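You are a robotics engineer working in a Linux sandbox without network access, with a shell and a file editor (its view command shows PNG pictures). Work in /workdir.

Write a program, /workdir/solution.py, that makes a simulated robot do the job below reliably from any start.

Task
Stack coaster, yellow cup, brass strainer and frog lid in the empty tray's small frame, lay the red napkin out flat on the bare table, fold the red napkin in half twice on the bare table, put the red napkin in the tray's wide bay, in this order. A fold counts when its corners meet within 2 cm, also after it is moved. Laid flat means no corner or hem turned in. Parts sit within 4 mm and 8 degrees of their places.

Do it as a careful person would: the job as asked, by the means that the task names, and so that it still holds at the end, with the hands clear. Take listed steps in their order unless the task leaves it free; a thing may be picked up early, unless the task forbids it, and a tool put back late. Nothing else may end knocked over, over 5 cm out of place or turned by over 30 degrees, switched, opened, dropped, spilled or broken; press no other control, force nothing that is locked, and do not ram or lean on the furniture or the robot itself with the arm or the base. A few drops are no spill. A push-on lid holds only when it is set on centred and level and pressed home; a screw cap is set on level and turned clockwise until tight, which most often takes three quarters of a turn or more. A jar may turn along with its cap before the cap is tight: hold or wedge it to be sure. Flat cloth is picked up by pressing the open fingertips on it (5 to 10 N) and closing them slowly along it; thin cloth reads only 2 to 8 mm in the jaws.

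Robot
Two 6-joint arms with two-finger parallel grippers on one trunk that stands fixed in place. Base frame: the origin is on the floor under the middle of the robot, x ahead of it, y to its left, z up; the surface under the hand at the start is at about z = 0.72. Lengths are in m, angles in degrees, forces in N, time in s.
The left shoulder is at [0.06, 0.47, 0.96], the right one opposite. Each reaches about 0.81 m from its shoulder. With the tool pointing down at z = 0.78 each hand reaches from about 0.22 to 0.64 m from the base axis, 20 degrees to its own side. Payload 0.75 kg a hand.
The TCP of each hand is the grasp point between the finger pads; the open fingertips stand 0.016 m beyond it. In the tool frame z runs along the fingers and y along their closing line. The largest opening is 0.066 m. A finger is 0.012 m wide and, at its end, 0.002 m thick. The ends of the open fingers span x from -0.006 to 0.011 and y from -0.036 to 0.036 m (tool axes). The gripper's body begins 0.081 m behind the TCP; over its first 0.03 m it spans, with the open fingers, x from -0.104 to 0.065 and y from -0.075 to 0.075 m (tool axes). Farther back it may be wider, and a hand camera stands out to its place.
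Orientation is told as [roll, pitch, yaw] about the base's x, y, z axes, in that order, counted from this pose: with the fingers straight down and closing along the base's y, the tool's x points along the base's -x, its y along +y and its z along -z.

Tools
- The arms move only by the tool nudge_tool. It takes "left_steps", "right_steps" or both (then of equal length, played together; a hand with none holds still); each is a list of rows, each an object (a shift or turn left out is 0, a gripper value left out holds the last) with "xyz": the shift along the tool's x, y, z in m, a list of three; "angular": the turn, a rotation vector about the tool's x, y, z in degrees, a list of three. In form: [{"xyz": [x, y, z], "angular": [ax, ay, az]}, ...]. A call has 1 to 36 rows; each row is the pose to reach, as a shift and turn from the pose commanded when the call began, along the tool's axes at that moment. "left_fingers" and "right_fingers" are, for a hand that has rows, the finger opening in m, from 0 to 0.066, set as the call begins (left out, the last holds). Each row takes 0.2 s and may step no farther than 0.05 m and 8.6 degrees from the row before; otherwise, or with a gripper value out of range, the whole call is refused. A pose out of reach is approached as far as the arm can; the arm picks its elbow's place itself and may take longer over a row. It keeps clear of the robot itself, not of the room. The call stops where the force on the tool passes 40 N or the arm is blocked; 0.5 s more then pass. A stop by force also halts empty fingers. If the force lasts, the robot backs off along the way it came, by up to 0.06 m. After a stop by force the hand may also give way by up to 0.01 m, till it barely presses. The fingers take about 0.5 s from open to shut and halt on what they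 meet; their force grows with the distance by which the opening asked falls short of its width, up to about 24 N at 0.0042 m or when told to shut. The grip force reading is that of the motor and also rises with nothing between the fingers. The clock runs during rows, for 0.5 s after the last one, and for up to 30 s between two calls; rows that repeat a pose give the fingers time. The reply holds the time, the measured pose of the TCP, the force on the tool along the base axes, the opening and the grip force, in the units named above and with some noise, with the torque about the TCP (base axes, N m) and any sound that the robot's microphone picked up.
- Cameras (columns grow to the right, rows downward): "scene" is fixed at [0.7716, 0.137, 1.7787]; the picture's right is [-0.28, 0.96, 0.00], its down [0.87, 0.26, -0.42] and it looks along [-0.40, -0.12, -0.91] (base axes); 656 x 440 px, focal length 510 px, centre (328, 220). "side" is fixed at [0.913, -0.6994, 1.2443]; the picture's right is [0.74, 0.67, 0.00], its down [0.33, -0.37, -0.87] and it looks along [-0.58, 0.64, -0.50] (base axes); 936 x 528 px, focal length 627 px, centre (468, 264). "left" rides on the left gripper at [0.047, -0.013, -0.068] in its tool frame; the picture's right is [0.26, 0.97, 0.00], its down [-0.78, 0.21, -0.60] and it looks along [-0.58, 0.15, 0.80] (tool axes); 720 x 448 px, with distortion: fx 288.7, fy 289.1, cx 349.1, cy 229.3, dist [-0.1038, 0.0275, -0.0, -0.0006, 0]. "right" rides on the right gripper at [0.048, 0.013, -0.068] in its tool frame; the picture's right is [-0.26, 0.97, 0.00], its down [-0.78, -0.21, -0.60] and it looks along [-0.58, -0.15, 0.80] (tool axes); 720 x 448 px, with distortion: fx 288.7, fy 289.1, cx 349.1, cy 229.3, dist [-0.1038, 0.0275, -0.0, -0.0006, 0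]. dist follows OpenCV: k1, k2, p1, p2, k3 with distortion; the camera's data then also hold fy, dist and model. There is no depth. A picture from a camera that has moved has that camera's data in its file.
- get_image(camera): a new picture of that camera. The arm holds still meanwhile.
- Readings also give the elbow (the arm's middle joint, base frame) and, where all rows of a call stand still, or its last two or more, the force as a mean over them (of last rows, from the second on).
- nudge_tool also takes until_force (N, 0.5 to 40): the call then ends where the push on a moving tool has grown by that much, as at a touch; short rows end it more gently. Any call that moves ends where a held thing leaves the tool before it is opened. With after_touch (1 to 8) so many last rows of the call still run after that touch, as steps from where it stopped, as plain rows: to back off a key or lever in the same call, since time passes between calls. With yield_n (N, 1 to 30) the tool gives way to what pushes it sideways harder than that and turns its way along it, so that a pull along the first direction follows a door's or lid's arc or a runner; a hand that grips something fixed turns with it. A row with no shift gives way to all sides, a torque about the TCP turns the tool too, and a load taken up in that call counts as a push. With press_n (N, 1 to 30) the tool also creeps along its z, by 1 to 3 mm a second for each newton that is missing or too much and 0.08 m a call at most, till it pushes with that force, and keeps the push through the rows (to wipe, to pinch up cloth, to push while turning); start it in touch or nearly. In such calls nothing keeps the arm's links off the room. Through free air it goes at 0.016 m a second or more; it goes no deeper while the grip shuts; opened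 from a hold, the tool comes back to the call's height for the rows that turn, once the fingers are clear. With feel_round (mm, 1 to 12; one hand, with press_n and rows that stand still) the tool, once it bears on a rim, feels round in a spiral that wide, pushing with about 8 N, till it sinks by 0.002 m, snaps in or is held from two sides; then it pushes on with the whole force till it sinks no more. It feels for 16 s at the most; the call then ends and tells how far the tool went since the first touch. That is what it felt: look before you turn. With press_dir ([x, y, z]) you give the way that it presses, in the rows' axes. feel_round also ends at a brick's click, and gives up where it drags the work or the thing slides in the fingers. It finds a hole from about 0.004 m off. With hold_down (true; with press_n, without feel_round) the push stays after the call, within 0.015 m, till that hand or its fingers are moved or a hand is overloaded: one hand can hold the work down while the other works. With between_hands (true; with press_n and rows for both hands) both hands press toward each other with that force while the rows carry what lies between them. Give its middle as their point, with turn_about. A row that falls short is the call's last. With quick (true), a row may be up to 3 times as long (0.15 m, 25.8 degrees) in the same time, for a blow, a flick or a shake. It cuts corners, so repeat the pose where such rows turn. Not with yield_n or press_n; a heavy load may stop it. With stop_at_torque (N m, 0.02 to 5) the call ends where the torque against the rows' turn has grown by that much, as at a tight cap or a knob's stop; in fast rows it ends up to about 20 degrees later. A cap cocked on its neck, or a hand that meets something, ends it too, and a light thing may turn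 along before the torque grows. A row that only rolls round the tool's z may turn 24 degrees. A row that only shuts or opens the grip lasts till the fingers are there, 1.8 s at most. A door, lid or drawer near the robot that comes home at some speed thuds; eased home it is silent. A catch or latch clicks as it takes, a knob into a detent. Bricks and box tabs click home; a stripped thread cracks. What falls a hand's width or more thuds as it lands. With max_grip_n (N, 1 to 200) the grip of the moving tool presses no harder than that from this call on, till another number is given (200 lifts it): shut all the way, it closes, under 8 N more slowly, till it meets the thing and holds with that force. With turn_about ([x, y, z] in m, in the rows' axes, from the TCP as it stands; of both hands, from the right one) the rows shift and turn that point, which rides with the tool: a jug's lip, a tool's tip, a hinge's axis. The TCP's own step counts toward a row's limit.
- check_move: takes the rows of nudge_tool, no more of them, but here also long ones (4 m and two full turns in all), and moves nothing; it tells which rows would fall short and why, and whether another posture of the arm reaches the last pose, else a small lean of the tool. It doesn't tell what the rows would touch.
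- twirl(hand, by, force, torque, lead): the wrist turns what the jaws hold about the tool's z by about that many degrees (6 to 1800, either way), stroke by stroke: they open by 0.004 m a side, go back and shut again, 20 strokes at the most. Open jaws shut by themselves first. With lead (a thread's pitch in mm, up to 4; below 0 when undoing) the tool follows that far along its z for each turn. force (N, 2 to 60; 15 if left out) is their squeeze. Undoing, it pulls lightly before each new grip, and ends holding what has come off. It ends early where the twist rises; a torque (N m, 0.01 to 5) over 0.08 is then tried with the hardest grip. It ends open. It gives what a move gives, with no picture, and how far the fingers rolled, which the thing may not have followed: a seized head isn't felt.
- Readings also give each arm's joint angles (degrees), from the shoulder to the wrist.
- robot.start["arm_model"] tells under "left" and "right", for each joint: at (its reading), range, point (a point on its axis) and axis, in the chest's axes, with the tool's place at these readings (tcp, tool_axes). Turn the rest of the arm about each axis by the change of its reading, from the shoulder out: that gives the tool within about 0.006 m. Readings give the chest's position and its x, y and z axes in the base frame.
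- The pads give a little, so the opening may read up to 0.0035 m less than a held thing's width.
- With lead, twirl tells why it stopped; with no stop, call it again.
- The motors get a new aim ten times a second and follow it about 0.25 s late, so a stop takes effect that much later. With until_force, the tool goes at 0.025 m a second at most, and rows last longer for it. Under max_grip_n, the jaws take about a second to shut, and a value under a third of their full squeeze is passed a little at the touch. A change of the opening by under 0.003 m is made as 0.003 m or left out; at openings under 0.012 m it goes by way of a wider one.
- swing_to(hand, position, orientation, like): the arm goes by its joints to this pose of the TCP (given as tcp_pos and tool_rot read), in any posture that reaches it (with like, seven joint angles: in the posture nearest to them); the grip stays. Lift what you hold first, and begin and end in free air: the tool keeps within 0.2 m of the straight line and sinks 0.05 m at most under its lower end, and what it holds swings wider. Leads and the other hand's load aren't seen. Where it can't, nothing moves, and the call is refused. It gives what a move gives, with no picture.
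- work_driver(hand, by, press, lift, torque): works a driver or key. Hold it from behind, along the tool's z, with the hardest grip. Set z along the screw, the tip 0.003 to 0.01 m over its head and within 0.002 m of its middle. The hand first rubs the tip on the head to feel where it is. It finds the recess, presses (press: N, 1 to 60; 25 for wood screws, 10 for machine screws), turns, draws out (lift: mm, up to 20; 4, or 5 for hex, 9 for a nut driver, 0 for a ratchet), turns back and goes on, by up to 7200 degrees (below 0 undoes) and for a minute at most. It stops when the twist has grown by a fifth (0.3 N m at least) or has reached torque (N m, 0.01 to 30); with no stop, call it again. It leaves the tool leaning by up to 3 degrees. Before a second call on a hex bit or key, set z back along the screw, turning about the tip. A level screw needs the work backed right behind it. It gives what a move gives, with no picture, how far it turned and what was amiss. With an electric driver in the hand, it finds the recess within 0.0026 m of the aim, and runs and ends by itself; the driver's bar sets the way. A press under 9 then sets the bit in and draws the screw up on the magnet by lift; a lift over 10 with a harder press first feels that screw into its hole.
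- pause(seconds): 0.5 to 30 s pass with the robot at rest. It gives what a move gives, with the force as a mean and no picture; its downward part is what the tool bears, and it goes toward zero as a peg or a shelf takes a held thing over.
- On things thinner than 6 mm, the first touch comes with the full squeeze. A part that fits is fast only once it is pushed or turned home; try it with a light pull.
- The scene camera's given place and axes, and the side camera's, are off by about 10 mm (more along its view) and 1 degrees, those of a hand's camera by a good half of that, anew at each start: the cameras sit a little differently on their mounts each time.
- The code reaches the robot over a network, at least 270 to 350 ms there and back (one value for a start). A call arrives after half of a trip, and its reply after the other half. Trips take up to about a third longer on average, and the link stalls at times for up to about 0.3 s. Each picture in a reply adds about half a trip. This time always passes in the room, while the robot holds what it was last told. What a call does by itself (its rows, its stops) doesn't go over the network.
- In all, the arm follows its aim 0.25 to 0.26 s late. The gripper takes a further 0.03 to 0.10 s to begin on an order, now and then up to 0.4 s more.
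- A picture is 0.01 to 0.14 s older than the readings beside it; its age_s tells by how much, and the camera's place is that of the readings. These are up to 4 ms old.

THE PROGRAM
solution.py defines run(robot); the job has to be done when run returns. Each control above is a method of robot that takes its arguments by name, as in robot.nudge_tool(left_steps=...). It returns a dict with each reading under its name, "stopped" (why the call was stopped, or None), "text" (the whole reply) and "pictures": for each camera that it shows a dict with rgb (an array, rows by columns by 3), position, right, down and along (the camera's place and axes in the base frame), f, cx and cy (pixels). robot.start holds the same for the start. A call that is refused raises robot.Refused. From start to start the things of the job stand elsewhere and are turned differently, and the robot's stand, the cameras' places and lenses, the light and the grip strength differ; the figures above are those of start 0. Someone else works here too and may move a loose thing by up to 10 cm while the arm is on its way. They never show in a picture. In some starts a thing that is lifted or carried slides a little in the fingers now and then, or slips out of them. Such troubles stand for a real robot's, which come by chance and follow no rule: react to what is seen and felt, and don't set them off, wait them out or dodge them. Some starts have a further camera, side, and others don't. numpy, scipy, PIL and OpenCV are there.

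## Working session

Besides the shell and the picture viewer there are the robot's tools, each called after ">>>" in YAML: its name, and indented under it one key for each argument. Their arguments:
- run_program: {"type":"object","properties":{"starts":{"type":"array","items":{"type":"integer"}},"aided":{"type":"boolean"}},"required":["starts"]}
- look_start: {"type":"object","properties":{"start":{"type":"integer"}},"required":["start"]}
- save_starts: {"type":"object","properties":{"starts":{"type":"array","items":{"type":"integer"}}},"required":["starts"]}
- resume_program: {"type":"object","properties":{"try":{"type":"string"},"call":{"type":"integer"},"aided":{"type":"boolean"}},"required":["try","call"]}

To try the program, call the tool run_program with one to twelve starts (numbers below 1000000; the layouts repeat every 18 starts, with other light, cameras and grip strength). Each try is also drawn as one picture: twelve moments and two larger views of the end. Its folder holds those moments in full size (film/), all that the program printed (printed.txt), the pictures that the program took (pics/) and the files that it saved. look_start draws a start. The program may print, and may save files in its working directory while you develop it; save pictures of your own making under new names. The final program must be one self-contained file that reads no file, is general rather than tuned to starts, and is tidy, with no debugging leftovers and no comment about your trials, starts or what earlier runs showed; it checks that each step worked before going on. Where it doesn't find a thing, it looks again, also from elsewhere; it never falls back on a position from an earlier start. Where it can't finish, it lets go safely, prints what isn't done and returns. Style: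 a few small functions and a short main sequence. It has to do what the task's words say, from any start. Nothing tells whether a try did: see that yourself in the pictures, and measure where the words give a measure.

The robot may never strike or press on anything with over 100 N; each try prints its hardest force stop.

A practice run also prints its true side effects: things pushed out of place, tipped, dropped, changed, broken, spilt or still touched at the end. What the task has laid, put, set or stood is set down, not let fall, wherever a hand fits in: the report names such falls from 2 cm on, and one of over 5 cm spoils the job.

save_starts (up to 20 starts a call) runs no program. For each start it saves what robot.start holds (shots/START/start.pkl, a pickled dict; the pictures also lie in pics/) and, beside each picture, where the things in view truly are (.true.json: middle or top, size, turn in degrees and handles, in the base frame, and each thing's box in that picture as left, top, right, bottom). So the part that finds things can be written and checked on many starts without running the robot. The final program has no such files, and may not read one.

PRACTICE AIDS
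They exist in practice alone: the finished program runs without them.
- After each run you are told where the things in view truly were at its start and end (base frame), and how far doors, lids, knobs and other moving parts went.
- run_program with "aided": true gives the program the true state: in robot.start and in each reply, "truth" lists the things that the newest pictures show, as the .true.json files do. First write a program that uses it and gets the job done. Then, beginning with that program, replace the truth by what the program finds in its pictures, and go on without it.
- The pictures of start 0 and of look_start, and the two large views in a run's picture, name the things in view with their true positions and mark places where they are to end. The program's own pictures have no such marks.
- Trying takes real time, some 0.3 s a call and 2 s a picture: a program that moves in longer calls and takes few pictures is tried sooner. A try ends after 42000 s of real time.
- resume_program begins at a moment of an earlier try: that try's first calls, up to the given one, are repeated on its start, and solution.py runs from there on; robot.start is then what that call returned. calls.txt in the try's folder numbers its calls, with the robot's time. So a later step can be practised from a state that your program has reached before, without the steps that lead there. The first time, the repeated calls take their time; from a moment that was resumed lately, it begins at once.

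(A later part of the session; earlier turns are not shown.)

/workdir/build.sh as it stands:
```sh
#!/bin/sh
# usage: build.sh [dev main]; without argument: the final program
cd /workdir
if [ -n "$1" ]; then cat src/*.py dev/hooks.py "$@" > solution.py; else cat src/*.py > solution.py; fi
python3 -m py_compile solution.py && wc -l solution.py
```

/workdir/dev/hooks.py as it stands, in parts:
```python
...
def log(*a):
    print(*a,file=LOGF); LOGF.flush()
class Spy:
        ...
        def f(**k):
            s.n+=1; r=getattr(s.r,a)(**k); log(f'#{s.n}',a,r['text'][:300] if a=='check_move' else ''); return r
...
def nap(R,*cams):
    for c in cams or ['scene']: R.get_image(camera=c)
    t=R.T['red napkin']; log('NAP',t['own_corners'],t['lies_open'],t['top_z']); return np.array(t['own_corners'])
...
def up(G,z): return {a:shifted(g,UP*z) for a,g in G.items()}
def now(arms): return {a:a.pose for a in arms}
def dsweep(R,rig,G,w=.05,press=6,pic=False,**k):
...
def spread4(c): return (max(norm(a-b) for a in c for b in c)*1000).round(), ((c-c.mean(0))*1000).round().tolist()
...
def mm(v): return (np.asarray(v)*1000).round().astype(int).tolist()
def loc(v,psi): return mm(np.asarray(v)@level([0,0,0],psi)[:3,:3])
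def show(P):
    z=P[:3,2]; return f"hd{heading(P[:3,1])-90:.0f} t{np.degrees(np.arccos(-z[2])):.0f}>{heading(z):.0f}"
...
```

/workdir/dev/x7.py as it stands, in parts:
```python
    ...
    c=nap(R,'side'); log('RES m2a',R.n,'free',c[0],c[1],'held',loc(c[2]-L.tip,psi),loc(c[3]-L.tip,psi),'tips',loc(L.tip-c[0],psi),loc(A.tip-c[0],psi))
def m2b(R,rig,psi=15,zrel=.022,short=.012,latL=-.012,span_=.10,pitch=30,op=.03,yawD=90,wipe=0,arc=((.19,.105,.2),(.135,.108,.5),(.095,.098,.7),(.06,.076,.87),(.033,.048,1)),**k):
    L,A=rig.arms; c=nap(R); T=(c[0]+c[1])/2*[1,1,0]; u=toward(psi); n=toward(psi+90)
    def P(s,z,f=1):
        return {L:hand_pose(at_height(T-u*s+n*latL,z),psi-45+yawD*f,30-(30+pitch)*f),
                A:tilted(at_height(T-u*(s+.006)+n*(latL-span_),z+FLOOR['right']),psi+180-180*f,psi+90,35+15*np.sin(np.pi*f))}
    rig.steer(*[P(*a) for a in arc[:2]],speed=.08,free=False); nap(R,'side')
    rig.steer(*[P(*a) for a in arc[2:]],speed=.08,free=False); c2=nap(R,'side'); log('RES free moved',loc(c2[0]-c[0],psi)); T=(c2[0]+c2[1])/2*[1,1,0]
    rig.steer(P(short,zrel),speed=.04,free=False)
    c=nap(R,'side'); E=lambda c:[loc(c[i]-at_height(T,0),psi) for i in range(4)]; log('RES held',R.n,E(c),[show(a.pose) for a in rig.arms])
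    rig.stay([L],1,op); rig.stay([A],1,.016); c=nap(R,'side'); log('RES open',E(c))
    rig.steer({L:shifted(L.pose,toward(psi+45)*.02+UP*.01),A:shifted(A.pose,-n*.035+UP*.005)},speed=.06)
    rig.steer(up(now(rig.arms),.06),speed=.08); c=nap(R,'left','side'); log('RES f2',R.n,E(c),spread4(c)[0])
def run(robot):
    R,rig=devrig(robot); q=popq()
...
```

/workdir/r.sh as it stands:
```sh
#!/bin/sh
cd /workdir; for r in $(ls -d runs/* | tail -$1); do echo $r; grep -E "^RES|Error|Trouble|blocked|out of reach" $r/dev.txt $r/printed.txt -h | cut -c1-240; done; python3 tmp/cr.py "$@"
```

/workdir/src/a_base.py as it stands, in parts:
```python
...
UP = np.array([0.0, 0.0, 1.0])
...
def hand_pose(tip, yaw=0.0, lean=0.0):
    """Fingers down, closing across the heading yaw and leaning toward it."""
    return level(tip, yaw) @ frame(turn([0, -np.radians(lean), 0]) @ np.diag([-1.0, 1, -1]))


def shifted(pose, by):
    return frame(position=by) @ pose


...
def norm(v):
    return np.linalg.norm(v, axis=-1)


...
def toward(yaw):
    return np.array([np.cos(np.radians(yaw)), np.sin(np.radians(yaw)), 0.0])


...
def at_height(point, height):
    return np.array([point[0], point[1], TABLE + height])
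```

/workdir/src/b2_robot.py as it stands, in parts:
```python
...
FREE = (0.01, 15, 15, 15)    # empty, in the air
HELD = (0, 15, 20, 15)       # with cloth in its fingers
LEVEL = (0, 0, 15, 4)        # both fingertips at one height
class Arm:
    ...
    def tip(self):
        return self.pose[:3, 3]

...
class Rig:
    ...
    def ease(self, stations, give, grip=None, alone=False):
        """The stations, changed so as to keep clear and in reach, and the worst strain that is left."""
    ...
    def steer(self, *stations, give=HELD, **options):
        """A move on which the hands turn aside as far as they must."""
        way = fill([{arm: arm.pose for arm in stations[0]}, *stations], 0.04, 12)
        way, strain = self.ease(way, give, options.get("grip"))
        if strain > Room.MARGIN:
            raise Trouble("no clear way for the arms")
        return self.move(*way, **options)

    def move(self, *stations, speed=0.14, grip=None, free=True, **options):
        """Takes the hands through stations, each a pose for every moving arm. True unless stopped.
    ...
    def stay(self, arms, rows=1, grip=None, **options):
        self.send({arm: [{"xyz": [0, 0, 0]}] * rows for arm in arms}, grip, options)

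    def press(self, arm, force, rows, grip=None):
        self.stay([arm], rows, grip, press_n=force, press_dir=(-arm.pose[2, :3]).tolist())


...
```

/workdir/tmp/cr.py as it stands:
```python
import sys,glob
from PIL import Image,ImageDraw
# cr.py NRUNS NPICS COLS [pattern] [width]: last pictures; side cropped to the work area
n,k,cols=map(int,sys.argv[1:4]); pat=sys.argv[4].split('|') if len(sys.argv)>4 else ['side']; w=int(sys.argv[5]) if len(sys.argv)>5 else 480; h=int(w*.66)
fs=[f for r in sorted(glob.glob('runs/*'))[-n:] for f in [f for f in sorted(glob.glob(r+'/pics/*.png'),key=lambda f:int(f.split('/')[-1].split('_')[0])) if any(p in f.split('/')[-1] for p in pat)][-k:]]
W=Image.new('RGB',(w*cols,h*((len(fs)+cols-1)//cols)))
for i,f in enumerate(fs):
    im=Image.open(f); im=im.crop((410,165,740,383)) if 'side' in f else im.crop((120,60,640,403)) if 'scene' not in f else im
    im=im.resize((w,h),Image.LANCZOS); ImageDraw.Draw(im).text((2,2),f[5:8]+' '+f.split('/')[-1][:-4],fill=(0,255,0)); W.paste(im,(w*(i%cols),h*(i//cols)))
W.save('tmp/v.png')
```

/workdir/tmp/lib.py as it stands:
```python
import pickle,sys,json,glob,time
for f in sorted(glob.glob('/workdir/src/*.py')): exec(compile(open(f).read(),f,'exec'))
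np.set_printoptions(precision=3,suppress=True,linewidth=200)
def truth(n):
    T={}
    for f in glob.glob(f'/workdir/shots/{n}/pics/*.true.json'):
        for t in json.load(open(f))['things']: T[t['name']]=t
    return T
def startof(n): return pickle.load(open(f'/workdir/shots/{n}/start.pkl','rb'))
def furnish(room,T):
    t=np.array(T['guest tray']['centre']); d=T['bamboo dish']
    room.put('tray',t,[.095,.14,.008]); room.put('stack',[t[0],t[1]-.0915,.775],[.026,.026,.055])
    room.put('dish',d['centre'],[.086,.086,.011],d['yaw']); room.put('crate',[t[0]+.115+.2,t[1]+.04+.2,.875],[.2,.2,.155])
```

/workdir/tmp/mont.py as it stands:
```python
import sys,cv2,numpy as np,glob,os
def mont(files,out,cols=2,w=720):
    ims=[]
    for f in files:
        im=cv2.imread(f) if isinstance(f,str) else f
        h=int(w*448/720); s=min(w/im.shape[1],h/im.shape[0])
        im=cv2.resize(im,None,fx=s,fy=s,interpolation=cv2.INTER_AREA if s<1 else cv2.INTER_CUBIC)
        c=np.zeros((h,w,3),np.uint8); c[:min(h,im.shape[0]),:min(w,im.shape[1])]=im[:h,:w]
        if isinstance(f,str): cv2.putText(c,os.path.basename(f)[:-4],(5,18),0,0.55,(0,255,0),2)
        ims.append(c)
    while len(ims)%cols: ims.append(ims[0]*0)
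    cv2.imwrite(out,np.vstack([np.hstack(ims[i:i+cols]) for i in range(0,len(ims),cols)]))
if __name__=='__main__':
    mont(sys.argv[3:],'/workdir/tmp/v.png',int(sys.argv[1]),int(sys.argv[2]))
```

View /workdir/tmp/v.png

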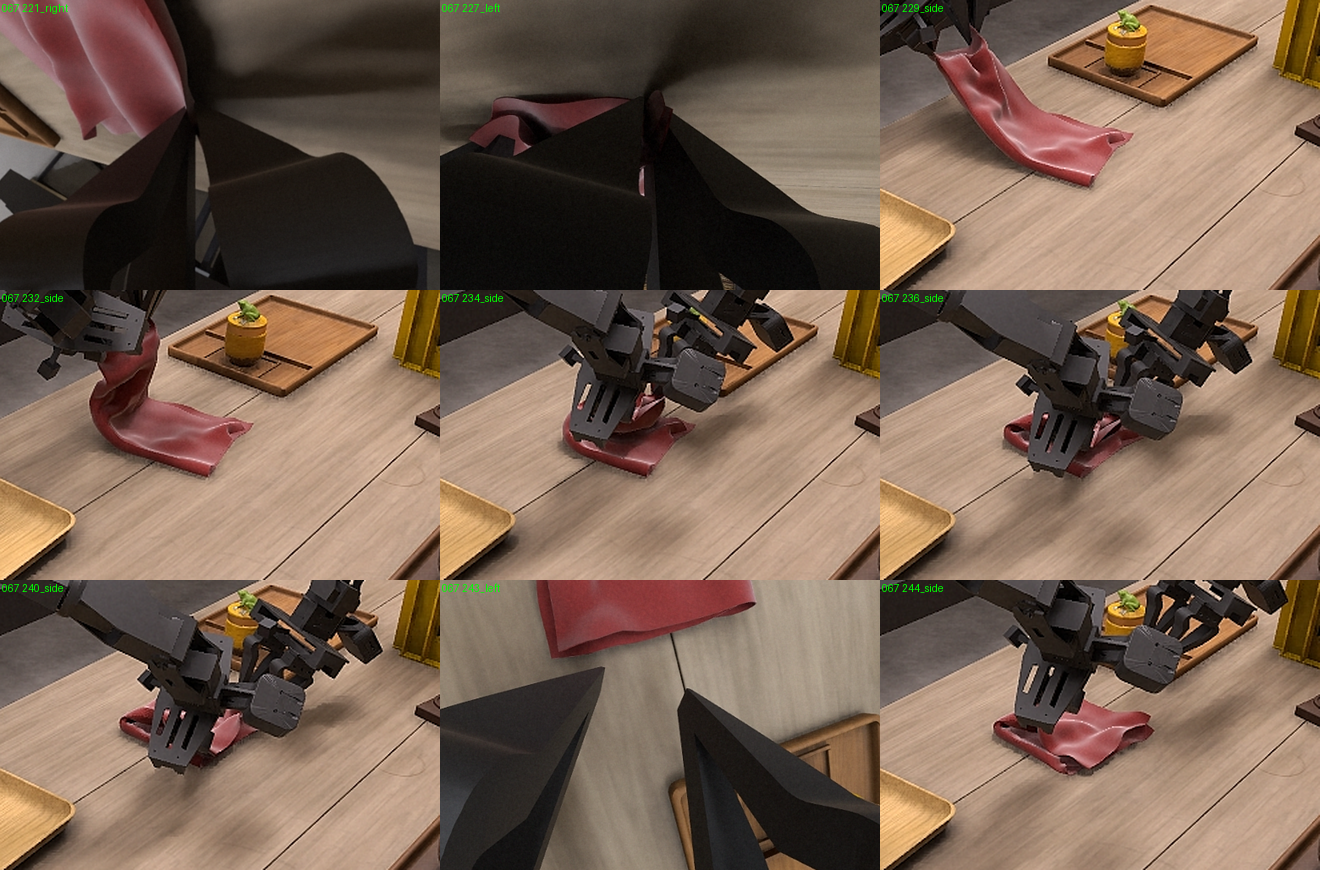

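```bash
cd /workdir
python3 - <<'E'
s=open('dev/x7.py').read()
s=s.replace("short=.012,latL","short=.03,latL").replace("(.06,.076,.87),(.033,.048,1))","(.062,.076,.87),(.04,.048,1))")
s=s.replace("""    rig.stay([L],1,op); rig.stay([A],1,.016); c=nap(R,'side'); log('RES open',E(c))
    rig.steer({L:shifted(L.pose,toward(psi+45)*.02+UP*.01),A:shifted(A.pose,-n*.035+UP*.005)},speed=.06)
    rig.steer(up(now(rig.arms),.06),speed=.08); c=nap(R,'left','side'); log('RES f2',R.n,E(c),spread4(c)[0])
""","""    rig.stay([A],1,.03); rig.steer({A:shifted(A.pose,-n*.025+UP*.025)},{A:hand_pose(at_height(T-n*.25-u*.1,.14),psi,0)},speed=.1,give=FREE); c=nap(R,'side'); log('RES M open',E(c))
    rig.stay([L],1,op); c=nap(R,'side'); log('RES open',E(c))
    rig.steer({L:shifted(L.pose,toward(psi+45)*.025+UP*.01)},speed=.06)
    rig.steer(up(now([L]),.06),speed=.08); c=nap(R,'left','side'); log('RES f2',R.n,E(c),spread4(c)[0])
def pat(R,rig,psi=15,inn=.012,**k):
    L,A=rig.arms; c=nap(R); T=c[3]*[1,1,0]-toward(psi+45)*inn; G=rig.ease([{L:hand_pose(at_height(T,.012),psi+45,0)}],HELD,0)[0][0]
    rig.steer(up(G,.04),grip=0.012); rig.move(G,speed=.05,free=False); rig.press(L,4,4); z=L.tip[2]; rig.steer(up(G,.07)); c=nap(R,'left','side'); log('RES pat',R.n,z,spread4(c))
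def ca(R,rig,psi=15,bite=.022,leanC=0,**k):
    L,A=rig.arms; c=nap(R); T=c.mean(0)*[1,1,0]; d=toward(psi+45); T=T+d*(max((c-T)@d)-.002)
    G=rig.ease([{L:hand_pose(at_height(T-d*bite,FLOOR['left']),psi+45,leanC)}],LEVEL,.064)[0][0]; log('RES pose',show(G[L]))
    dsweep(R,rig,G,.064); c=nap(R,'left'); log('RES in hand',[loc(p-L.tip,psi+45) for p in c])
    g=L.pose; rig.steer({L:shifted(g,UP*.04)},{L:shifted(g,UP*.13-d*.03)},{L:shifted(g,UP*.22-d*.07)},free=False); c=nap(R,'side'); log('RES hang',R.n,spread4(c)[0],L.width)
def cb(R,rig,zrel=.015,op=.04,**k):
    L,A=rig.arms; B=np.array([.385,.364,0]); d=toward(-45); P=lambda s,z,le=15:{L:hand_pose(at_height(B+d*(s-.095),z+.006),-45,le)}
    rig.steer({L:shifted(L.pose,UP*.09)},P(.06,.31),P(-.03,.22,0),free=False); nap(R,'side')
    rig.steer(P(-.02,.17,0),P(.02,.145),P(.08,.115),P(.135,.055,25),speed=.1,free=False); nap(R,'side'); rig.steer(P(.165,zrel,25),speed=.05,free=False); c=nap(R,'side'); log('RES held',spread4(c),show(L.pose))
    rig.stay([L],1,op); rig.steer(up(now([L]),.06),speed=.08); rig.steer(P(0,.15,0)); c=nap(R,'left','side'); log('RES bay',R.n,spread4(c),mm(c.mean(0)-B),R.T['red napkin'])
""")
open('dev/x7.py','w').write(s)
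E
echo "dict(do='m2b pat ca cb')" > dev/q.txt; ./build.sh dev/x7.py
```

```text
634 solution.py
```

>>> resume_program:
  try: "067_start0"
  call: 188
  aided: true

```text
start 0: the program ran to its end; ended at 383 s after 43 calls; force stops 0; side effects: cup lotus was pushed out of place; dish frog was pushed out of place; cup carved was pushed out of place; picture: runs/068_start0/film.png
truly, at the start (base frame, m): wooden coaster middle [0.597, 0.286, 0.728], turned 164.0 degrees; yellow guest cup middle [0.587, 0.156, 0.745], turned 103.0 degrees; brass strainer middle [0.428, 0.124, 0.736], turned 94.0 degrees; frog lid middle [0.366, 0.035, 0.737], turned -45.0 degrees; red napkin middle [0.399, -0.296, 0.738], its own corners [[0.318, -0.228, 0.749], [0.323, -0.365, 0.748], [0.481, -0.365, 0.725], [0.466, -0.215, 0.73]], 31% lying open; bare table top [0.493, 0.04, 0.72], turned -90.0 degrees; tray's wide bay top [0.385, 0.364, 0.726], turned -90.0 degrees; guest tray middle [0.385, 0.32, 0.728], turned -90.0 degrees; bamboo dish middle [0.401, -0.297, 0.731], turned -86.0 degrees; spare wooden slat middle [0.692, 0.385, 0.886], turned -90.0 degrees; white-rimmed tasting cup middle [0.795, 0.153, 0.754], turned -160.0 degrees
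truly, at the end (base frame, m): wooden coaster middle [0.665, 0.268, 0.728], turned 167.0 degrees; yellow guest cup middle [0.387, 0.229, 0.751], turned 134.0 degrees; brass strainer middle [0.387, 0.229, 0.77], turned 136.0 degrees; frog lid middle [0.387, 0.228, 0.797], turned 10.0 degrees; red napkin middle [0.382, 0.37, 0.736], its own corners [[0.438, 0.311, 0.737], [0.425, 0.322, 0.734], [0.445, 0.295, 0.741], [0.45, 0.301, 0.752]], 24% lying open; bare table top [0.493, 0.04, 0.72], turned -90.0 degrees; tray's wide bay top [0.385, 0.364, 0.726], turned -90.0 degrees; bamboo dish middle [0.402, -0.297, 0.731], turned -86.0 degrees; guest tray middle [0.385, 0.32, 0.728], turned -90.0 degrees; purple-banded tea cup middle [0.662, 0.549, 0.876], turned 169.0 degrees; spare wooden slat middle [0.688, 0.399, 0.885], turned -92.0 degrees; white tea cup middle [0.697, 0.472, 0.872], turned 143.0 degrees; tea serving jug middle [0.813, -0.269, 0.764], turned -130.0 degrees; box lid middle [0.62, -0.53, 0.806], turned -85.0 degrees; black tasting cup middle [0.824, -0.13, 0.756], turned 125.0 degrees; moss-glazed tasting cup middle [0.799, -0.031, 0.754], turned 150.0 degrees
truly, parts that move: tea scale tare button slides from 0 (shut) to 2 (open) mm: -0 at the start, -0 to -0 on the way, -0 at the end
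solution.py:547: RuntimeWarning: invalid value encountered in arccos
  z=P[:3,2]; return f"hd{heading(P[:3,1])-90:.0f} t{np.degrees(np.arccos(-z[2])):.0f}>{heading(z):.0f}"
```

```bash
cd /workdir && sed -i 's/im.crop((410,165,740,383))/im.crop((410,130,770,368))/' tmp/cr.py; ./r.sh 1 12 3 'side|left|right' 440
```

```text
runs/068_start0
RES Q dict(do='m2b pat ca cb')
RES free moved [2, 0, -1]
RES held 7 [[4, 9, 3], [-2, -9, 2], [-37, -19, 60], [-37, -21, 61]] ['hd59 t31>-120', 'hd16 t36>106']
RES M open [[8, 9, 5], [4, -6, 2], [-28, -14, 59], [-29, -16, 60]]
RES open [[8, 9, 4], [5, -7, 2], [21, 19, 5], [-41, -16, 45]]
RES f2 16 [[8, 9, 2], [5, -7, 2], [21, 20, 4], [14, 23, 12]] 33.0
RES pat 23 0.7214715338012319 (np.float64(33.0), [[-3.0, -4.0, -2.0], [-2.0, -20.0, -1.0], [7.0, 11.0, -1.0], [-2.0, 13.0, 4.0]])
RES pose hd60 t5>-120
RES sweep left [-2. -4. -1.] [ 0. -6. -1.] [ 2. -9. -2.] w 0.0035
RES in hand [[6, -1, 11], [-7, -3, 4], [20, 0, 22], [20, 2, 19]]
RES hang 31 30.0 0.0035
RES held (np.float64(33.0), [[-4.0, 1.0, -4.0], [-10.0, 7.0, -17.0], [7.0, -4.0, 9.0], [7.0, -3.0, 10.0]]) hd-46 t23>-55
RES bay 43 (np.float64(37.0), [[-2.0, 4.0, -4.0], [-15.0, 15.0, -7.0], [6.0, -12.0, -0.0], [11.0, -6.0, 11.0]]) [54, -57, 741] {'name': 'red napkin', 'centre': [0.382, 0.37, 0.736], 'corners': [[0.452, 0.394, 0.737], [0.332, 0.447, 0.739], 
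```

View /workdir/tmp/v.png

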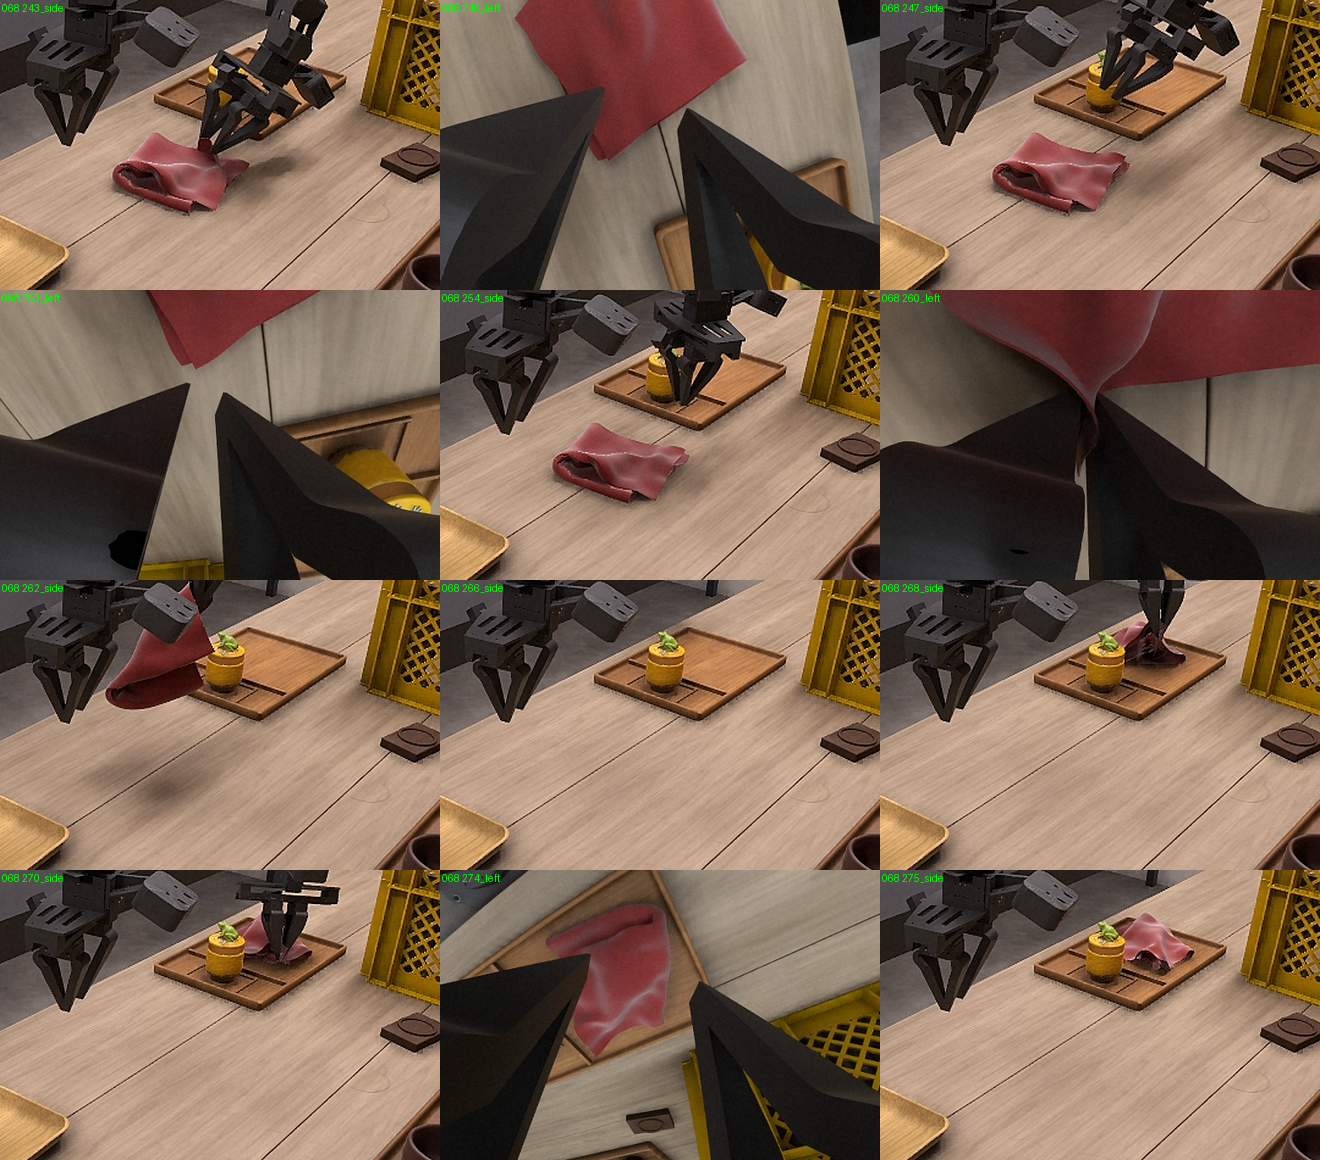

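```bash
cd /workdir
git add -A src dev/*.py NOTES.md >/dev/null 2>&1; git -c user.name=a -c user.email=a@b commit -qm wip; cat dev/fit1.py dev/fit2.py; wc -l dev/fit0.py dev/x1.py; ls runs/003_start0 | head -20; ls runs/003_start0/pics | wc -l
```

```text
import sys,pickle,time; sys.path.insert(0,'/workdir/dev'); sys.path.insert(0,'/workdir/tmp')
from fit0 import *
import copy
np.set_printoptions(precision=2,suppress=True,linewidth=220)
def load(run):
    start,L=pickle.load(open(run+'/log.pkl','rb'))
    T={t['name']:t for t in start['truth']}; V=[]
    masks={'scene':np.ones((440,656),bool)}
    for h in ['left','right']:
        m=np.sort([p['pictures'][c]['rgb'].max(2) for c,r,p in L if c==h],0)[-2]<85
        masks[h]=(cv2.dilate(m.astype(np.uint8),np.ones((9,9)))==0)
    for n,r,p in L:
        T.update({a['name']:a for a in p['truth']}); c=Cam(p['pictures'][n])
        v=dict(n=n,r=r,c=c,T=dict(T),t=p['truth'],mask=masks[n],ev=chroma(c.rgb),lum=np.log(gaussian_filter(c.rgb.astype(np.float32).mean(2),.7)+5))
        if n!='scene':
            k=Kin(start,n); q=np.array(r[n+'_joint angles'])[J]; tcp,R,P,A=k.fk(q,True)
            pts=np.vstack([(P[1]+P[2])/2,(P[2]+P[4])/2,(P[4]+tcp)/2]); ms=[.8,.6,.9]; first=[1,3,5]
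            tau=np.array([sum(np.cross(pts[m]-P[j],[0,0,-9.8*ms[m]])@A[j] for m in range(3) if first[m]>=j) for j in range(6)])
            v.update(q=q,P=P,A=A,tcp=tcp,R=R,tau=tau)
        V.append(v)
    return start,V
def armcam(v,p):
    # p: 6 offsets, 6 mount, 6 compliance, 6 base
    d=p[:6]+p[12:18]*v['tau']; R=np.eye(3); t=np.zeros(3)
    for i in range(6):
        Ri=rv(v['A'][i]*d[i]); t=t+R@(v['P'][i]-Ri@v['P'][i]); R=R@Ri
    Rb=rv(p[21:24]); t=Rb@(t-v['P'][1])+v['P'][1]+p[18:21]; R=Rb@R
    c=copy.copy(v['c']); Rt=R@v['R']
    c.o=R@c.o+t+Rt@p[6:9]; c.R=rv(Rt@p[9:12])@R@c.R
    return c,R@v['tcp']+t,R
def measure(v,c,reach,lines):
    PP=[];U=[];N=[];K=[]
    y=np.arange(-.7,.5,.01)
    for i,(S,T,line) in enumerate([(*outline(c,P),-1) for P in solids(v['T'].values())]+[(np.c_[y*0+a,y,y*0+.72],np.tile([0,1.,0],(len(y),1)),j) for j,a in enumerate(lines)]):
        z=(S-c.o)@c.R; keep=(z[:,2]>.03)&(np.abs(z[:,:2]).max(1)<1.6*z[:,2])&((z[:,2]<.6)|(v['n']=='scene')); S=S[keep];T=T[keep]
        if not len(S): continue
        u,n=normals(c,S,T)
        d,g=snap(v['lum'] if line>=0 else v['ev'],u,n,reach,v['mask'],line>=0); ok=g>(0.03 if line>=0 else 0.008)
        PP.append(S[ok]);U.append((u+n*d[:,None])[ok]);N.append(n[ok]);K.append(np.full(ok.sum(),line))
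    return np.vstack(PP),np.vstack(U),np.vstack(N),np.concatenate(K)
if __name__=='__main__':
  for run in sys.argv[1:]:
    start,V=load(run)
    for h in ['left','right']:
        W=[v for v in V if v['n']==h]
        for v in W: v['x']=boxinit(v['c'],v['t'])
        sig=np.r_[[.05]*6,[.004]*3,[.01]*3,[.005]*6,[.01]*3,[.01]*3]
        p=least_squares(lambda p:np.concatenate([np.r_[(armcam(v,p)[0].o-v['c'].moved(v['x']).o)/.005,Rot.from_matrix(armcam(v,p)[0].R@v['c'].moved(v['x']).R.T).as_rotvec()/.02] for v in W]+[p/sig]),np.zeros(24),x_scale=sig,loss='cauchy').x
        lines=np.array([.4455,.6585]); 
        for reach in (12,8,5,4,3):
            M=[measure(v,armcam(v,p)[0],reach,lines) for v in W]
            def f(a):
                return np.concatenate([((armcam(v,a[:24])[0].project(P+np.outer(np.r_[a[24:],0][K],[1,0,0]))-U)*N).sum(1) for v,(P,U,N,K) in zip(W,M)]+[a[:24]/sig*3])
            r=least_squares(f,np.r_[p,0,0],x_scale=np.r_[sig,.01,.01],loss='cauchy',f_scale=max(reach/5,.8),max_nfev=8); p=r.x[:24]; lines=lines+r.x[24:]
        print(run,h,'off',np.degrees(p[:6]),'mount',p[6:9]*1000,np.degrees(p[9:12]),'\n   comp',np.degrees(p[12:18]),'base',p[18:21]*1000,np.degrees(p[21:24]),'lines',lines*1000,'med',np.median(abs(r.fun)).round(2))
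        print('   per view med',np.array([np.median(abs(((armcam(v,p)[0].project(P)-U)*N).sum(1))) for v,(P,U,N,K) in zip(W,[measure(v,armcam(v,p)[0],8,lines) for v in W])]))
        print('   tcp err',np.mean([armcam(v,p)[1]-v['tcp'] for v in W],0)*1000,np.std([armcam(v,p)[1]-v['tcp'] for v in W],0)*1000)
        pickle.dump((p,lines),open(f'{run}/p_{h}.pkl','wb'))
import sys,pickle,time; sys.path.insert(0,'/workdir/dev'); sys.path.insert(0,'/workdir/tmp')
from fit1 import *
# shape params (mm)
SH=dict(t1a=95,t1z=13,t2a=94,t2z=15.3,t3a=93,tr=8,d1a=85,d1z=21,d3a=75,dr=18,c1=25.5,c1z=49,c2=27.5,c2z=32,c3=26,c3z=18,s1=26,s1z=32,s2z=25,s3=18,l1=26,l1z=11,l2z=9,k1a=40,k1b=27,k1z=14,line1=448.5,line2=647)
KEYS=list(SH)
def models(s):
    s={k:v/1000 for k,v in zip(KEYS,s)}
    return {'guest tray':np.vstack([rrect(s['t1a'],s['t1a']+.045,s['tr'],s['t1z']),rrect(s['t2a'],s['t2a']+.045,s['tr'],s['t2z']),rrect(s['t3a'],s['t3a']+.045,s['tr'],0)]),
     'bamboo dish':np.vstack([rrect(s['d1a'],s['d1a'],s['dr'],s['d1z']),rrect(s['d3a'],s['d3a'],s['dr'],0)]),
     'yellow guest cup':np.vstack([ring(s['c1'],s['c1z'],32),ring(s['c2'],s['c2z'],32),ring(s['c3'],s['c3z'],32),ring(.02,.009,32)]),
     'brass strainer':np.vstack([ring(s['s1'],s['s1z'],32),ring(s['s1'],s['s2z'],32),ring(s['s3'],0,32)]),
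     'frog lid':np.vstack([ring(s['l1'],s['l1z'],32),ring(s['l1'],s['l2z'],32)]),
     'wooden coaster':np.vstack([rrect(s['k1a'],s['k1b'],.001,s['k1z'],2),rrect(s['k1a'],s['k1b'],.001,0,2)])}
def world(s,T):
    M=models(s); out=[(n,place(M[n],[*T[n]['centre'][:2],.72],T[n]['yaw']+90)) for n in M if n in T]
    y=np.array([-.7,.5])
    return out+[('line',np.c_[y*0+a/1000,y,y*0+.72]) for a in s[-2:]]
def outl(cam,P,step=0.004):
    d=P-cam.o; n=d[:,:2]/-d[:,2:]
    H=cv2.convexHull((n*1000).astype(np.float32),returnPoints=False,clockwise=False).ravel()
    i,j=H,np.roll(H,-1)
    if len(P)==2: i,j=i[:1],j[:1]; step=.01
    k=np.maximum(1,np.round(np.linalg.norm(P[i]-P[j],axis=1)/step)).astype(int)
    t=np.concatenate([(np.arange(a)+.5)/a for a in k]); return np.repeat(i,k),np.repeat(j,k),t[:,None]
def meas2(v,c,reach,s):
    out=[];base=0
    for name,P in world(s,v['T']):
        i,j,t=outl(c,P); S=P[i]*(1-t)+P[j]*t; T=P[j]-P[i]; T/=np.linalg.norm(T,axis=1)[:,None]
        z=(S-c.o)@c.R; keep=(z[:,2]>.03)&(np.abs(z[:,:2]).max(1)<1.6*z[:,2])&(z[:,2]<.55)
        if keep.any():
            i,j,t,S,T=[a[keep] for a in (i,j,t,S,T)]
            u,n=normals(c,S,T); line=name=='line'
            d,g=snap(v['lum'] if line else -v['lum']/6 if 'coaster' in name else v['ev'],u,n,reach,v['mask'],line); ok=g>(0.03 if line else 0.008)
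            out.append([a[ok] for a in (i+base,j+base,t,u+n*d[:,None],n)])
        base+=len(P)
    return [np.concatenate(a) for a in zip(*out)]
def armcam2(v,p,mode):
    c,tcp,R=armcam(v,p)
    if mode:
        q=p.copy(); q[[3,4,5,15,16,17]]=0; t2=armcam(v,q)[1]; c.o=c.o+t2-tcp; tcp=t2
    return c,tcp,R
def resid(v,m,p,W,mode):
    i,j,t,U,N=m; return ((armcam2(v,p,mode)[0].project(W[i]*(1-t)+W[j]*t)-U)*N).sum(1)
if __name__=='__main__':
    G=[]
    for run in ['runs/003_start0','runs/003_start8','runs/003_start4']:
        start,V=load(run)
        for h in ['left','right']: G.append(dict(run=run,h=h,V=[v for v in V if v['n']==h],p=pickle.load(open(f'{run}/p_{h}.pkl','rb'))[0]))
    s=np.array([SH[k] for k in KEYS],float); s0=s.copy()
    sig=np.r_[[.05]*6,[.004]*3,[.01]*3,[.005]*6,[.01]*3,[.01]*3]
    def Ws(g,s):
        cache={}
        for v in g['V']:
            key=str([v['T'][n]['centre'] for n in ['frog lid','yellow guest cup','brass strainer','wooden coaster','guest tray','bamboo dish']])
            if key not in cache: cache[key]=np.vstack([P for n,P in world(s,v['T'])])
            yield cache[key]
    def fitp(g,sig,mode):
        W=list(Ws(g,s))
        r=least_squares(lambda p:np.concatenate([resid(v,m,p*(sig>1e-5),w,mode) for v,m,w in zip(g['V'],g['M'],W)]+[p/sig*3]),g['p']*(sig>1e-5),x_scale=sig,loss='cauchy',f_scale=.8,max_nfev=25); return r
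    for it in range(8):
        for g in G:
            g['M']=[meas2(v,armcam(v,g['p'])[0],6 if it<2 else 4,s) for v in g['V']]; g['p']=fitp(g,sig,0).x
        r=least_squares(lambda s:np.concatenate([resid(v,m,g['p'],w,0) for g in G for v,m,w in zip(g['V'],g['M'],Ws(g,s))]+[(s-s0)/2]),s,loss='cauchy',f_scale=.8,max_nfev=6); s=r.x
        print(it,np.median(abs(r.fun)).round(3),len(r.fun))
    print({k:round(float(a),1) for k,a in zip(KEYS,s)})
    for g in G:
        print(g['run'],g['h'],len(np.concatenate([m[0] for m in g['M']])))
        pickle.dump((g['p'],s),open(f"{g['run']}/p2_{g['h']}.pkl",'wb'))
        for name,mode,drop in [('full',0,[]),('nocomp nobaserot',0,[*range(12,18),21,22,23]),('+nobase',0,range(12,24)),('pivot full',1,[]),('pivot nocomp',1,[*range(12,18),21,22,23]),('pivot nobase',1,range(12,24)),('pivot wrist only',1,[0,1,2,*range(12,18),21,22,23])]:
            sg=sig.copy(); sg[list(drop)]=1e-6; r=fitp(g,sg,mode); p=r.x
            print('  %-17s %5.0f'%(name,r.cost),np.degrees(p[:6]).round(1),(p[6:9]*1000).round(1),np.degrees(p[9:12]).round(1),(p[18:21]*1000).round(1))
    pickle.dump(s,open('tmp/shape.pkl','wb'))
 102 dev/fit0.py
  22 dev/x1.py
 124 total
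calls.txt
film
film.png
log.pkl
matches.pkl
p2_left.pkl
p2_right.pkl
p_left.pkl
p_right.pkl
pics
poses.pkl
printed.txt
solution.py
84bash: git: command not found
```

```bash
cd /workdir && cat dev/fit0.py; sed -n '1,80p' dev/x1.py | cut -c1-220
```

```text
import sys,pickle,time; sys.path.insert(0,'/workdir/dev'); sys.path.insert(0,'/workdir/tmp')
from kin import *; from cam import *
from scipy.ndimage import map_coordinates, gaussian_filter, gaussian_filter1d
from mont import mont
def rrect(a,b,r,z,n=6):
    out=[]
    for k,(sx,sy) in enumerate([(1,1),(-1,1),(-1,-1),(1,-1)]):
        t=np.linspace(0,np.pi/2,n)+k*np.pi/2
        out.append(np.c_[sx*(a-r)+r*np.cos(t),sy*(b-r)+r*np.sin(t),np.full(n,z)])
    return np.vstack(out)
def ring(r,z,n=48):
    t=np.arange(n)*2*np.pi/n; return np.c_[r*np.cos(t),r*np.sin(t),np.full(n,z)]
def place(P,c,yaw=0): return P@rv([0,0,np.radians(yaw)]).T+c
def outline(cam,P,step=0.004):
    # hull as seen from the camera, on a horizontal plane below it
    d=P-cam.o; n=d[:,:2]/-d[:,2:]
    H=P[cv2.convexHull((n*1000).astype(np.float32),returnPoints=False,clockwise=False).ravel()]
    S=[];T=[]
    for a,b in zip(H,np.roll(H,-1,0)):
        L=np.linalg.norm(b-a); k=max(1,int(round(L/step)))
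        S.append(a+(b-a)*((np.arange(k)+.5)/k)[:,None]); T.append(np.tile((b-a)/L,(k,1)))
    return np.vstack(S),np.vstack(T)
def normals(cam,S,T):
    u=cam.project(S); t=cam.project(S+T*1e-4)-u; t/=np.linalg.norm(t,axis=1)[:,None]+1e-12
    return u,np.c_[-t[:,1],t[:,0]]
def snap(ev,u,n,reach,mask,line=False):
    k=np.arange(-reach,reach+.01,.5); q=u[:,None]+n[:,None]*k[None,:,None]
    v=map_coordinates(ev,[q[...,1],q[...,0]],order=1,mode='nearest')
    ok=map_coordinates(mask.astype(np.float32),[q[...,1],q[...,0]],order=0,cval=0)>0
    g=gaussian_filter1d(v,2,axis=1,order=2)*4 if line else -gaussian_filter1d(v,2,axis=1,order=1)*2
    g=g*ok
    i=np.argmax(g*np.exp(-.5*(k/reach)**2),1).clip(1,len(k)-2); r=np.arange(len(u))
    a,b,c=g[r,i-1],g[r,i],g[r,i+1]
    d=k[i]+.25*np.clip((a-c)/np.minimum(a-2*b+c,-1e-9),-1,1)
    return d,b*ok[:,len(k)//2]
def chroma(rgb):
    f=gaussian_filter(rgb.astype(np.float32),(.7,.7,0)); return (f[...,0]-f[...,2])/(f.sum(2)+10)
TRAY=np.vstack([rrect(.095,.14,.008,.013),rrect(.094,.139,.008,.0153),rrect(.093,.138,.008,0.)])
DISH=np.vstack([rrect(.085,.085,.018,.022),rrect(.085,.085,.018,.02),rrect(.075,.075,.018,0.)])
CUP=np.vstack([ring(.0255,.049),ring(.0275,.03),ring(.026,.018),ring(.02,.008)])
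STR=np.vstack([ring(.026,.032),ring(.026,.025),ring(.018,0)])
LID=np.vstack([ring(.026,.011),ring(.026,.009)])
MODELS={'guest tray':TRAY,'bamboo dish':DISH,'yellow guest cup':CUP,'brass strainer':STR,'frog lid':LID}
def solids(truth):
    out=[]
    for t in truth:
        if t['name'] in MODELS: out.append(place(MODELS[t['name']],[*t['centre'][:2],.72],t['yaw']+90))
    return out
def fitcam(cam,sol,mask,lines=(),x0=None,reaches=(30,20,12,8,5,3,3)):
    ev=chroma(cam.rgb); lum=np.log(gaussian_filter(cam.rgb.astype(np.float32).mean(2),.7)+5); x=np.zeros(6) if x0 is None else x0
    for reach in reaches:
        c=cam.moved(x); PP=[];U=[];N=[];W=[]
        for S,T,line in [(*outline(c,P),0) for P in sol]+([(*l,1) for l in lines]):
            z=(S-c.o)@c.R; keep=(z[:,2]>.03)&(np.abs(z[:,:2]).max(1)<1.6*z[:,2]); S=S[keep];T=T[keep]
            if not len(S): continue
            u,n=normals(c,S,T)
            d,g=snap(lum if line else ev,u,n,reach,mask,line); ok=g>(0.03 if line else 0.008)
            PP.append(S[ok]);U.append((u+n*d[:,None])[ok]);N.append(n[ok])
        PP,U,N=map(np.vstack,(PP,U,N))
        r=least_squares(lambda x:np.r_[((cam.moved(x).project(PP)-U)*N).sum(1),x[:3]/.02,x[3:]/.1],x,loss='cauchy',f_scale=max(reach/6,.6),x_scale=.01); x=r.x
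    res=r.fun[:-6]
    sd=np.sqrt(np.diag(np.linalg.inv(r.jac.T@r.jac)))
    return x,U,res,sd
def boxinit(c,truth):
    B=[(place(MODELS[t['name']],[*t['centre'][:2],.72],t['yaw']+90),np.array(t['box'])) for t in truth if t['name'] in MODELS and 'box' in t]
    h,w=c.rgb.shape[:2]
    def f(x):
        cc=c.moved(x); out=[x[:3]/.004,x[3:]/.03]
        for P,b in B:
            u=cc.project(P); ok=np.array([b[0]>0,b[1]>0,b[2]<w-1,b[3]<h-1])
            if ok.all(): out.append((np.r_[u.min(0),u.max(0)]-b)/2)
        return np.concatenate(out)
    return least_squares(f,np.zeros(6),x_scale=.01,loss='soft_l1').x
if __name__=='__main__':
    start,L=pickle.load(open(sys.argv[1]+'/log.pkl','rb'))
    cams=[(c,r,Cam(p['pictures'][c]),p['truth']) for c,r,p in L]
    masks={'scene':np.ones((440,656),bool)}
    for h in ['left','right']:
        m=np.sort([c.rgb.max(2) for n,r,c,t in cams if n==h],0)[-2]<85
        masks[h]=(cv2.dilate(m.astype(np.uint8),np.ones((9,9)))==0)
    ims=[];out=[]
    np.set_printoptions(precision=1,suppress=True,linewidth=200)
    T={t['name']:t for t in start['truth']}
    X=[float(a) for a in sys.argv[2:]]
    x=None;last=None
    for n,r,c,t in cams:
        T.update({a['name']:a for a in t}); sol=solids(T.values())
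        y=np.arange(-.7,.5,.01); lines=[(np.c_[y*0+a,y,y*0+.72],np.tile([0,1.,0],(len(y),1))) for a in X]
        x,U,res,sd=fitcam(c,sol,masks[n],lines,boxinit(c,t),(14,10,7,5,3,3))
        im=c.rgb[...,::-1].copy(); cc=c.moved(x)
        for P in sol:
            S=outline(cc,P)[0]
            for u in cc.project(S[(S-cc.o)@cc.R[:,2]>.05]): cv2.circle(im,tuple(np.clip(np.round(u),-99,999).astype(int)),1,(0,255,0),-1)
        ims.append(im)
        if n!='scene':
            tcp=np.array(r[n+'_tcp_pos']); dt=x[:3]+(rv(x[3:])-np.eye(3))@(tcp-c.o)
            print(n,np.array(r[n+'_joint angles'])[J],'dtcp',dt*1000,'rot',np.degrees(x[3:]),len(res),round(np.mean(abs(res)<1),2),'sd',sd[:3].max().round(4)*1000)
            out.append((n,r,c.o,c.R,x,sd,np.mean(abs(res)<1)))
        else:
            print('scene',x[:3]*1000,np.degrees(x[3:])); sc=cc
    pickle.dump((out,sc),open(sys.argv[1]+'/poses.pkl','wb'))
    mont(ims[::2],'tmp/v.png',4,400)
def run(robot):
    R=Spy(robot); rig=Rig(R); load_cal(rig,'runs/003_start0'); L=rig.left
    T=R.T; tray=np.array(T['guest tray']['centre']); spot=tray+[0,-.0915,0]
    z=0.006
    for name,gz,seat,lean in [('wooden coaster',.003,.006,15),('yellow guest cup',.025,.020,15),('brass strainer',.021,.046,0),('frog lid',.003,.071,0)]:
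        R.get_image(camera='scene'); t=T[name]; c=np.array(t['centre'])
        yaw=wrap(t['yaw']+90,180) if 'coaster' in name else heading(c-L.shoulder)
        if 'coaster' in name and yaw>60: yaw-=180
        if 'coaster' in name: lean=0
        g=hand_pose(at_height(c,gz),yaw,lean)
        if 'coaster' in name:
            g=hand_pose(at_height(c,gz),74,0)
        rig.move({L:[shifted(g,UP*.13),shifted(g,UP*.06)]},grip=OPEN); rig.settle({L:shifted(g,UP*.06)}); R.get_image(camera='left')
        rig.move({L:[shifted(g,UP*.004)]},speed=.06); rig.settle({L:g}); log('at',L.tip-g[:3,3]); R.get_image(camera='left')
        rig.fingers([L],0,max_grip_n=15); R.get_image(camera='left')
        p=hand_pose(at_height(spot,gz+seat),0,lean)
        rig.move({L:[shifted(g,UP*.12),shifted(p,UP*.08),shifted(p,UP*.035)]},speed=.12); rig.settle({L:shifted(p,UP*.035)}); R.get_image(camera='left')
        rig.move({L:[shifted(p,UP*.004)]},speed=.04); rig.settle({L:p},tries=2); log('at',L.tip-p[:3,3]); R.get_image(camera='left')
        rig.fingers([L],OPEN); rig.move({L:[shifted(p,UP*.06)]},speed=.08); R.get_image(camera='left'); log(T[name])
        rig.move({L:[shifted(p,UP*.12)]})
    rig.move({L:[hand_pose([.22,.35,.95])]}); R.get_image(camera='scene')
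    pickle.dump((robot.start,R.pics),open('log.pkl','wb'))
```

```bash
cd /workdir && cat > tmp/t.py <<'E'
exec(open('/workdir/tmp/lib.py').read())
for n in range(18):
    T=truth(n); s=startof(n); t=np.array(T['guest tray']['centre'][:2]); f=lambda k:(np.round((np.array(T[k]['centre'][:2])-t)*1000).astype(int).tolist() if k in T else None)
    sh=np.array([.06,.47]); r=[round(float(norm(np.array(T[k]['centre'][:2])-sh)),2) if k in T else None for k in ('wooden coaster','yellow guest cup','brass strainer','frog lid')]
    print(n,t,'dish',f('bamboo dish'),'co',f('wooden coaster'),T.get('wooden coaster',{}).get('yaw'),'cup',f('yellow guest cup'),'st',f('brass strainer'),'lid',f('frog lid'),r,'L',np.round(s['left_tcp_pos'],2),'R',np.round(s['right_tcp_pos'],2),'side' in s['pictures'])
E
python3 tmp/t.py; python3 tmp/mont.py 3 440 $(for n in 1 2 5 6 9 12 13 16 17; do echo shots/$n/pics/000_scene.png; done)
```

```text
0 [0.385 0.32 ] dish [16, -617] co [212, -34] 164.0 cup [202, -164] st [43, -196] lid [-19, -285] [0.57, 0.61, 0.51, 0.53] L [0.39 0.14 0.95] R [ 0.32 -0.14  1.05] True
1 [0.385 0.32 ] dish [25, -585] co [190, -20] -81.0 cup [179, -128] st [95, -222] lid [-11, -214] [0.54, 0.58, 0.56, 0.48] L [0.36 0.21 1.  ] R [ 0.4  -0.11  0.95] True
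2 [0.485 0.37 ] dish [45, -643] co [258, -65] 52.0 cup [182, -202] st [6, -306] lid [-1, -195] [0.7, 0.68, 0.59, 0.52] L [0.45 0.29 0.96] R [ 0.28 -0.07  1.02] True
3 [0.435 0.37 ] dish [36, -581] co [194, -36] -34.0 cup [192, -146] st [131, -330] lid [17, -265] [0.59, 0.62, 0.66, 0.54] L [0.38 0.25 1.01] R [ 0.38 -0.16  0.96] True
4 [0.385 0.32 ] dish [42, -650] co [194, -70] 118.0 cup [211, -185] st [126, -227] lid [-18, -332] [0.56, 0.63, 0.59, 0.57] L [0.37 0.19 1.02] R [ 0.33 -0.12  0.99] True
5 [0.385 0.42 ] dish [34, -682] co [150, -56] 7.0 cup [270, -200] st [53, -249] lid [-53, -201] [0.49, 0.65, 0.48, 0.37] L [0.43 0.31 1.01] R [ 0.28 -0.05  0.93] True
6 [0.335 0.32 ] dish [86, -605] co [186, -19] -104.0 cup [182, -256] st [30, -213] lid [-39, -304] [0.49, 0.61, 0.47, 0.51] L [0.39 0.15 0.95] R [ 0.32 -0.15  1.04] TrueTraceback (most recent call last):
  File "/workdir/tmp/t.py", line 3, in <module>
    T=truth(n); s=startof(n); t=np.array(T['guest tray']['centre'][:2]); f=lambda k:(np.round((np.array(T[k]['centre'][:2])-t)*1000).astype(int).tolist() if k in T else None)
                                         ~^^^^^^^^^^^^^^
KeyError: 'guest tray'
```

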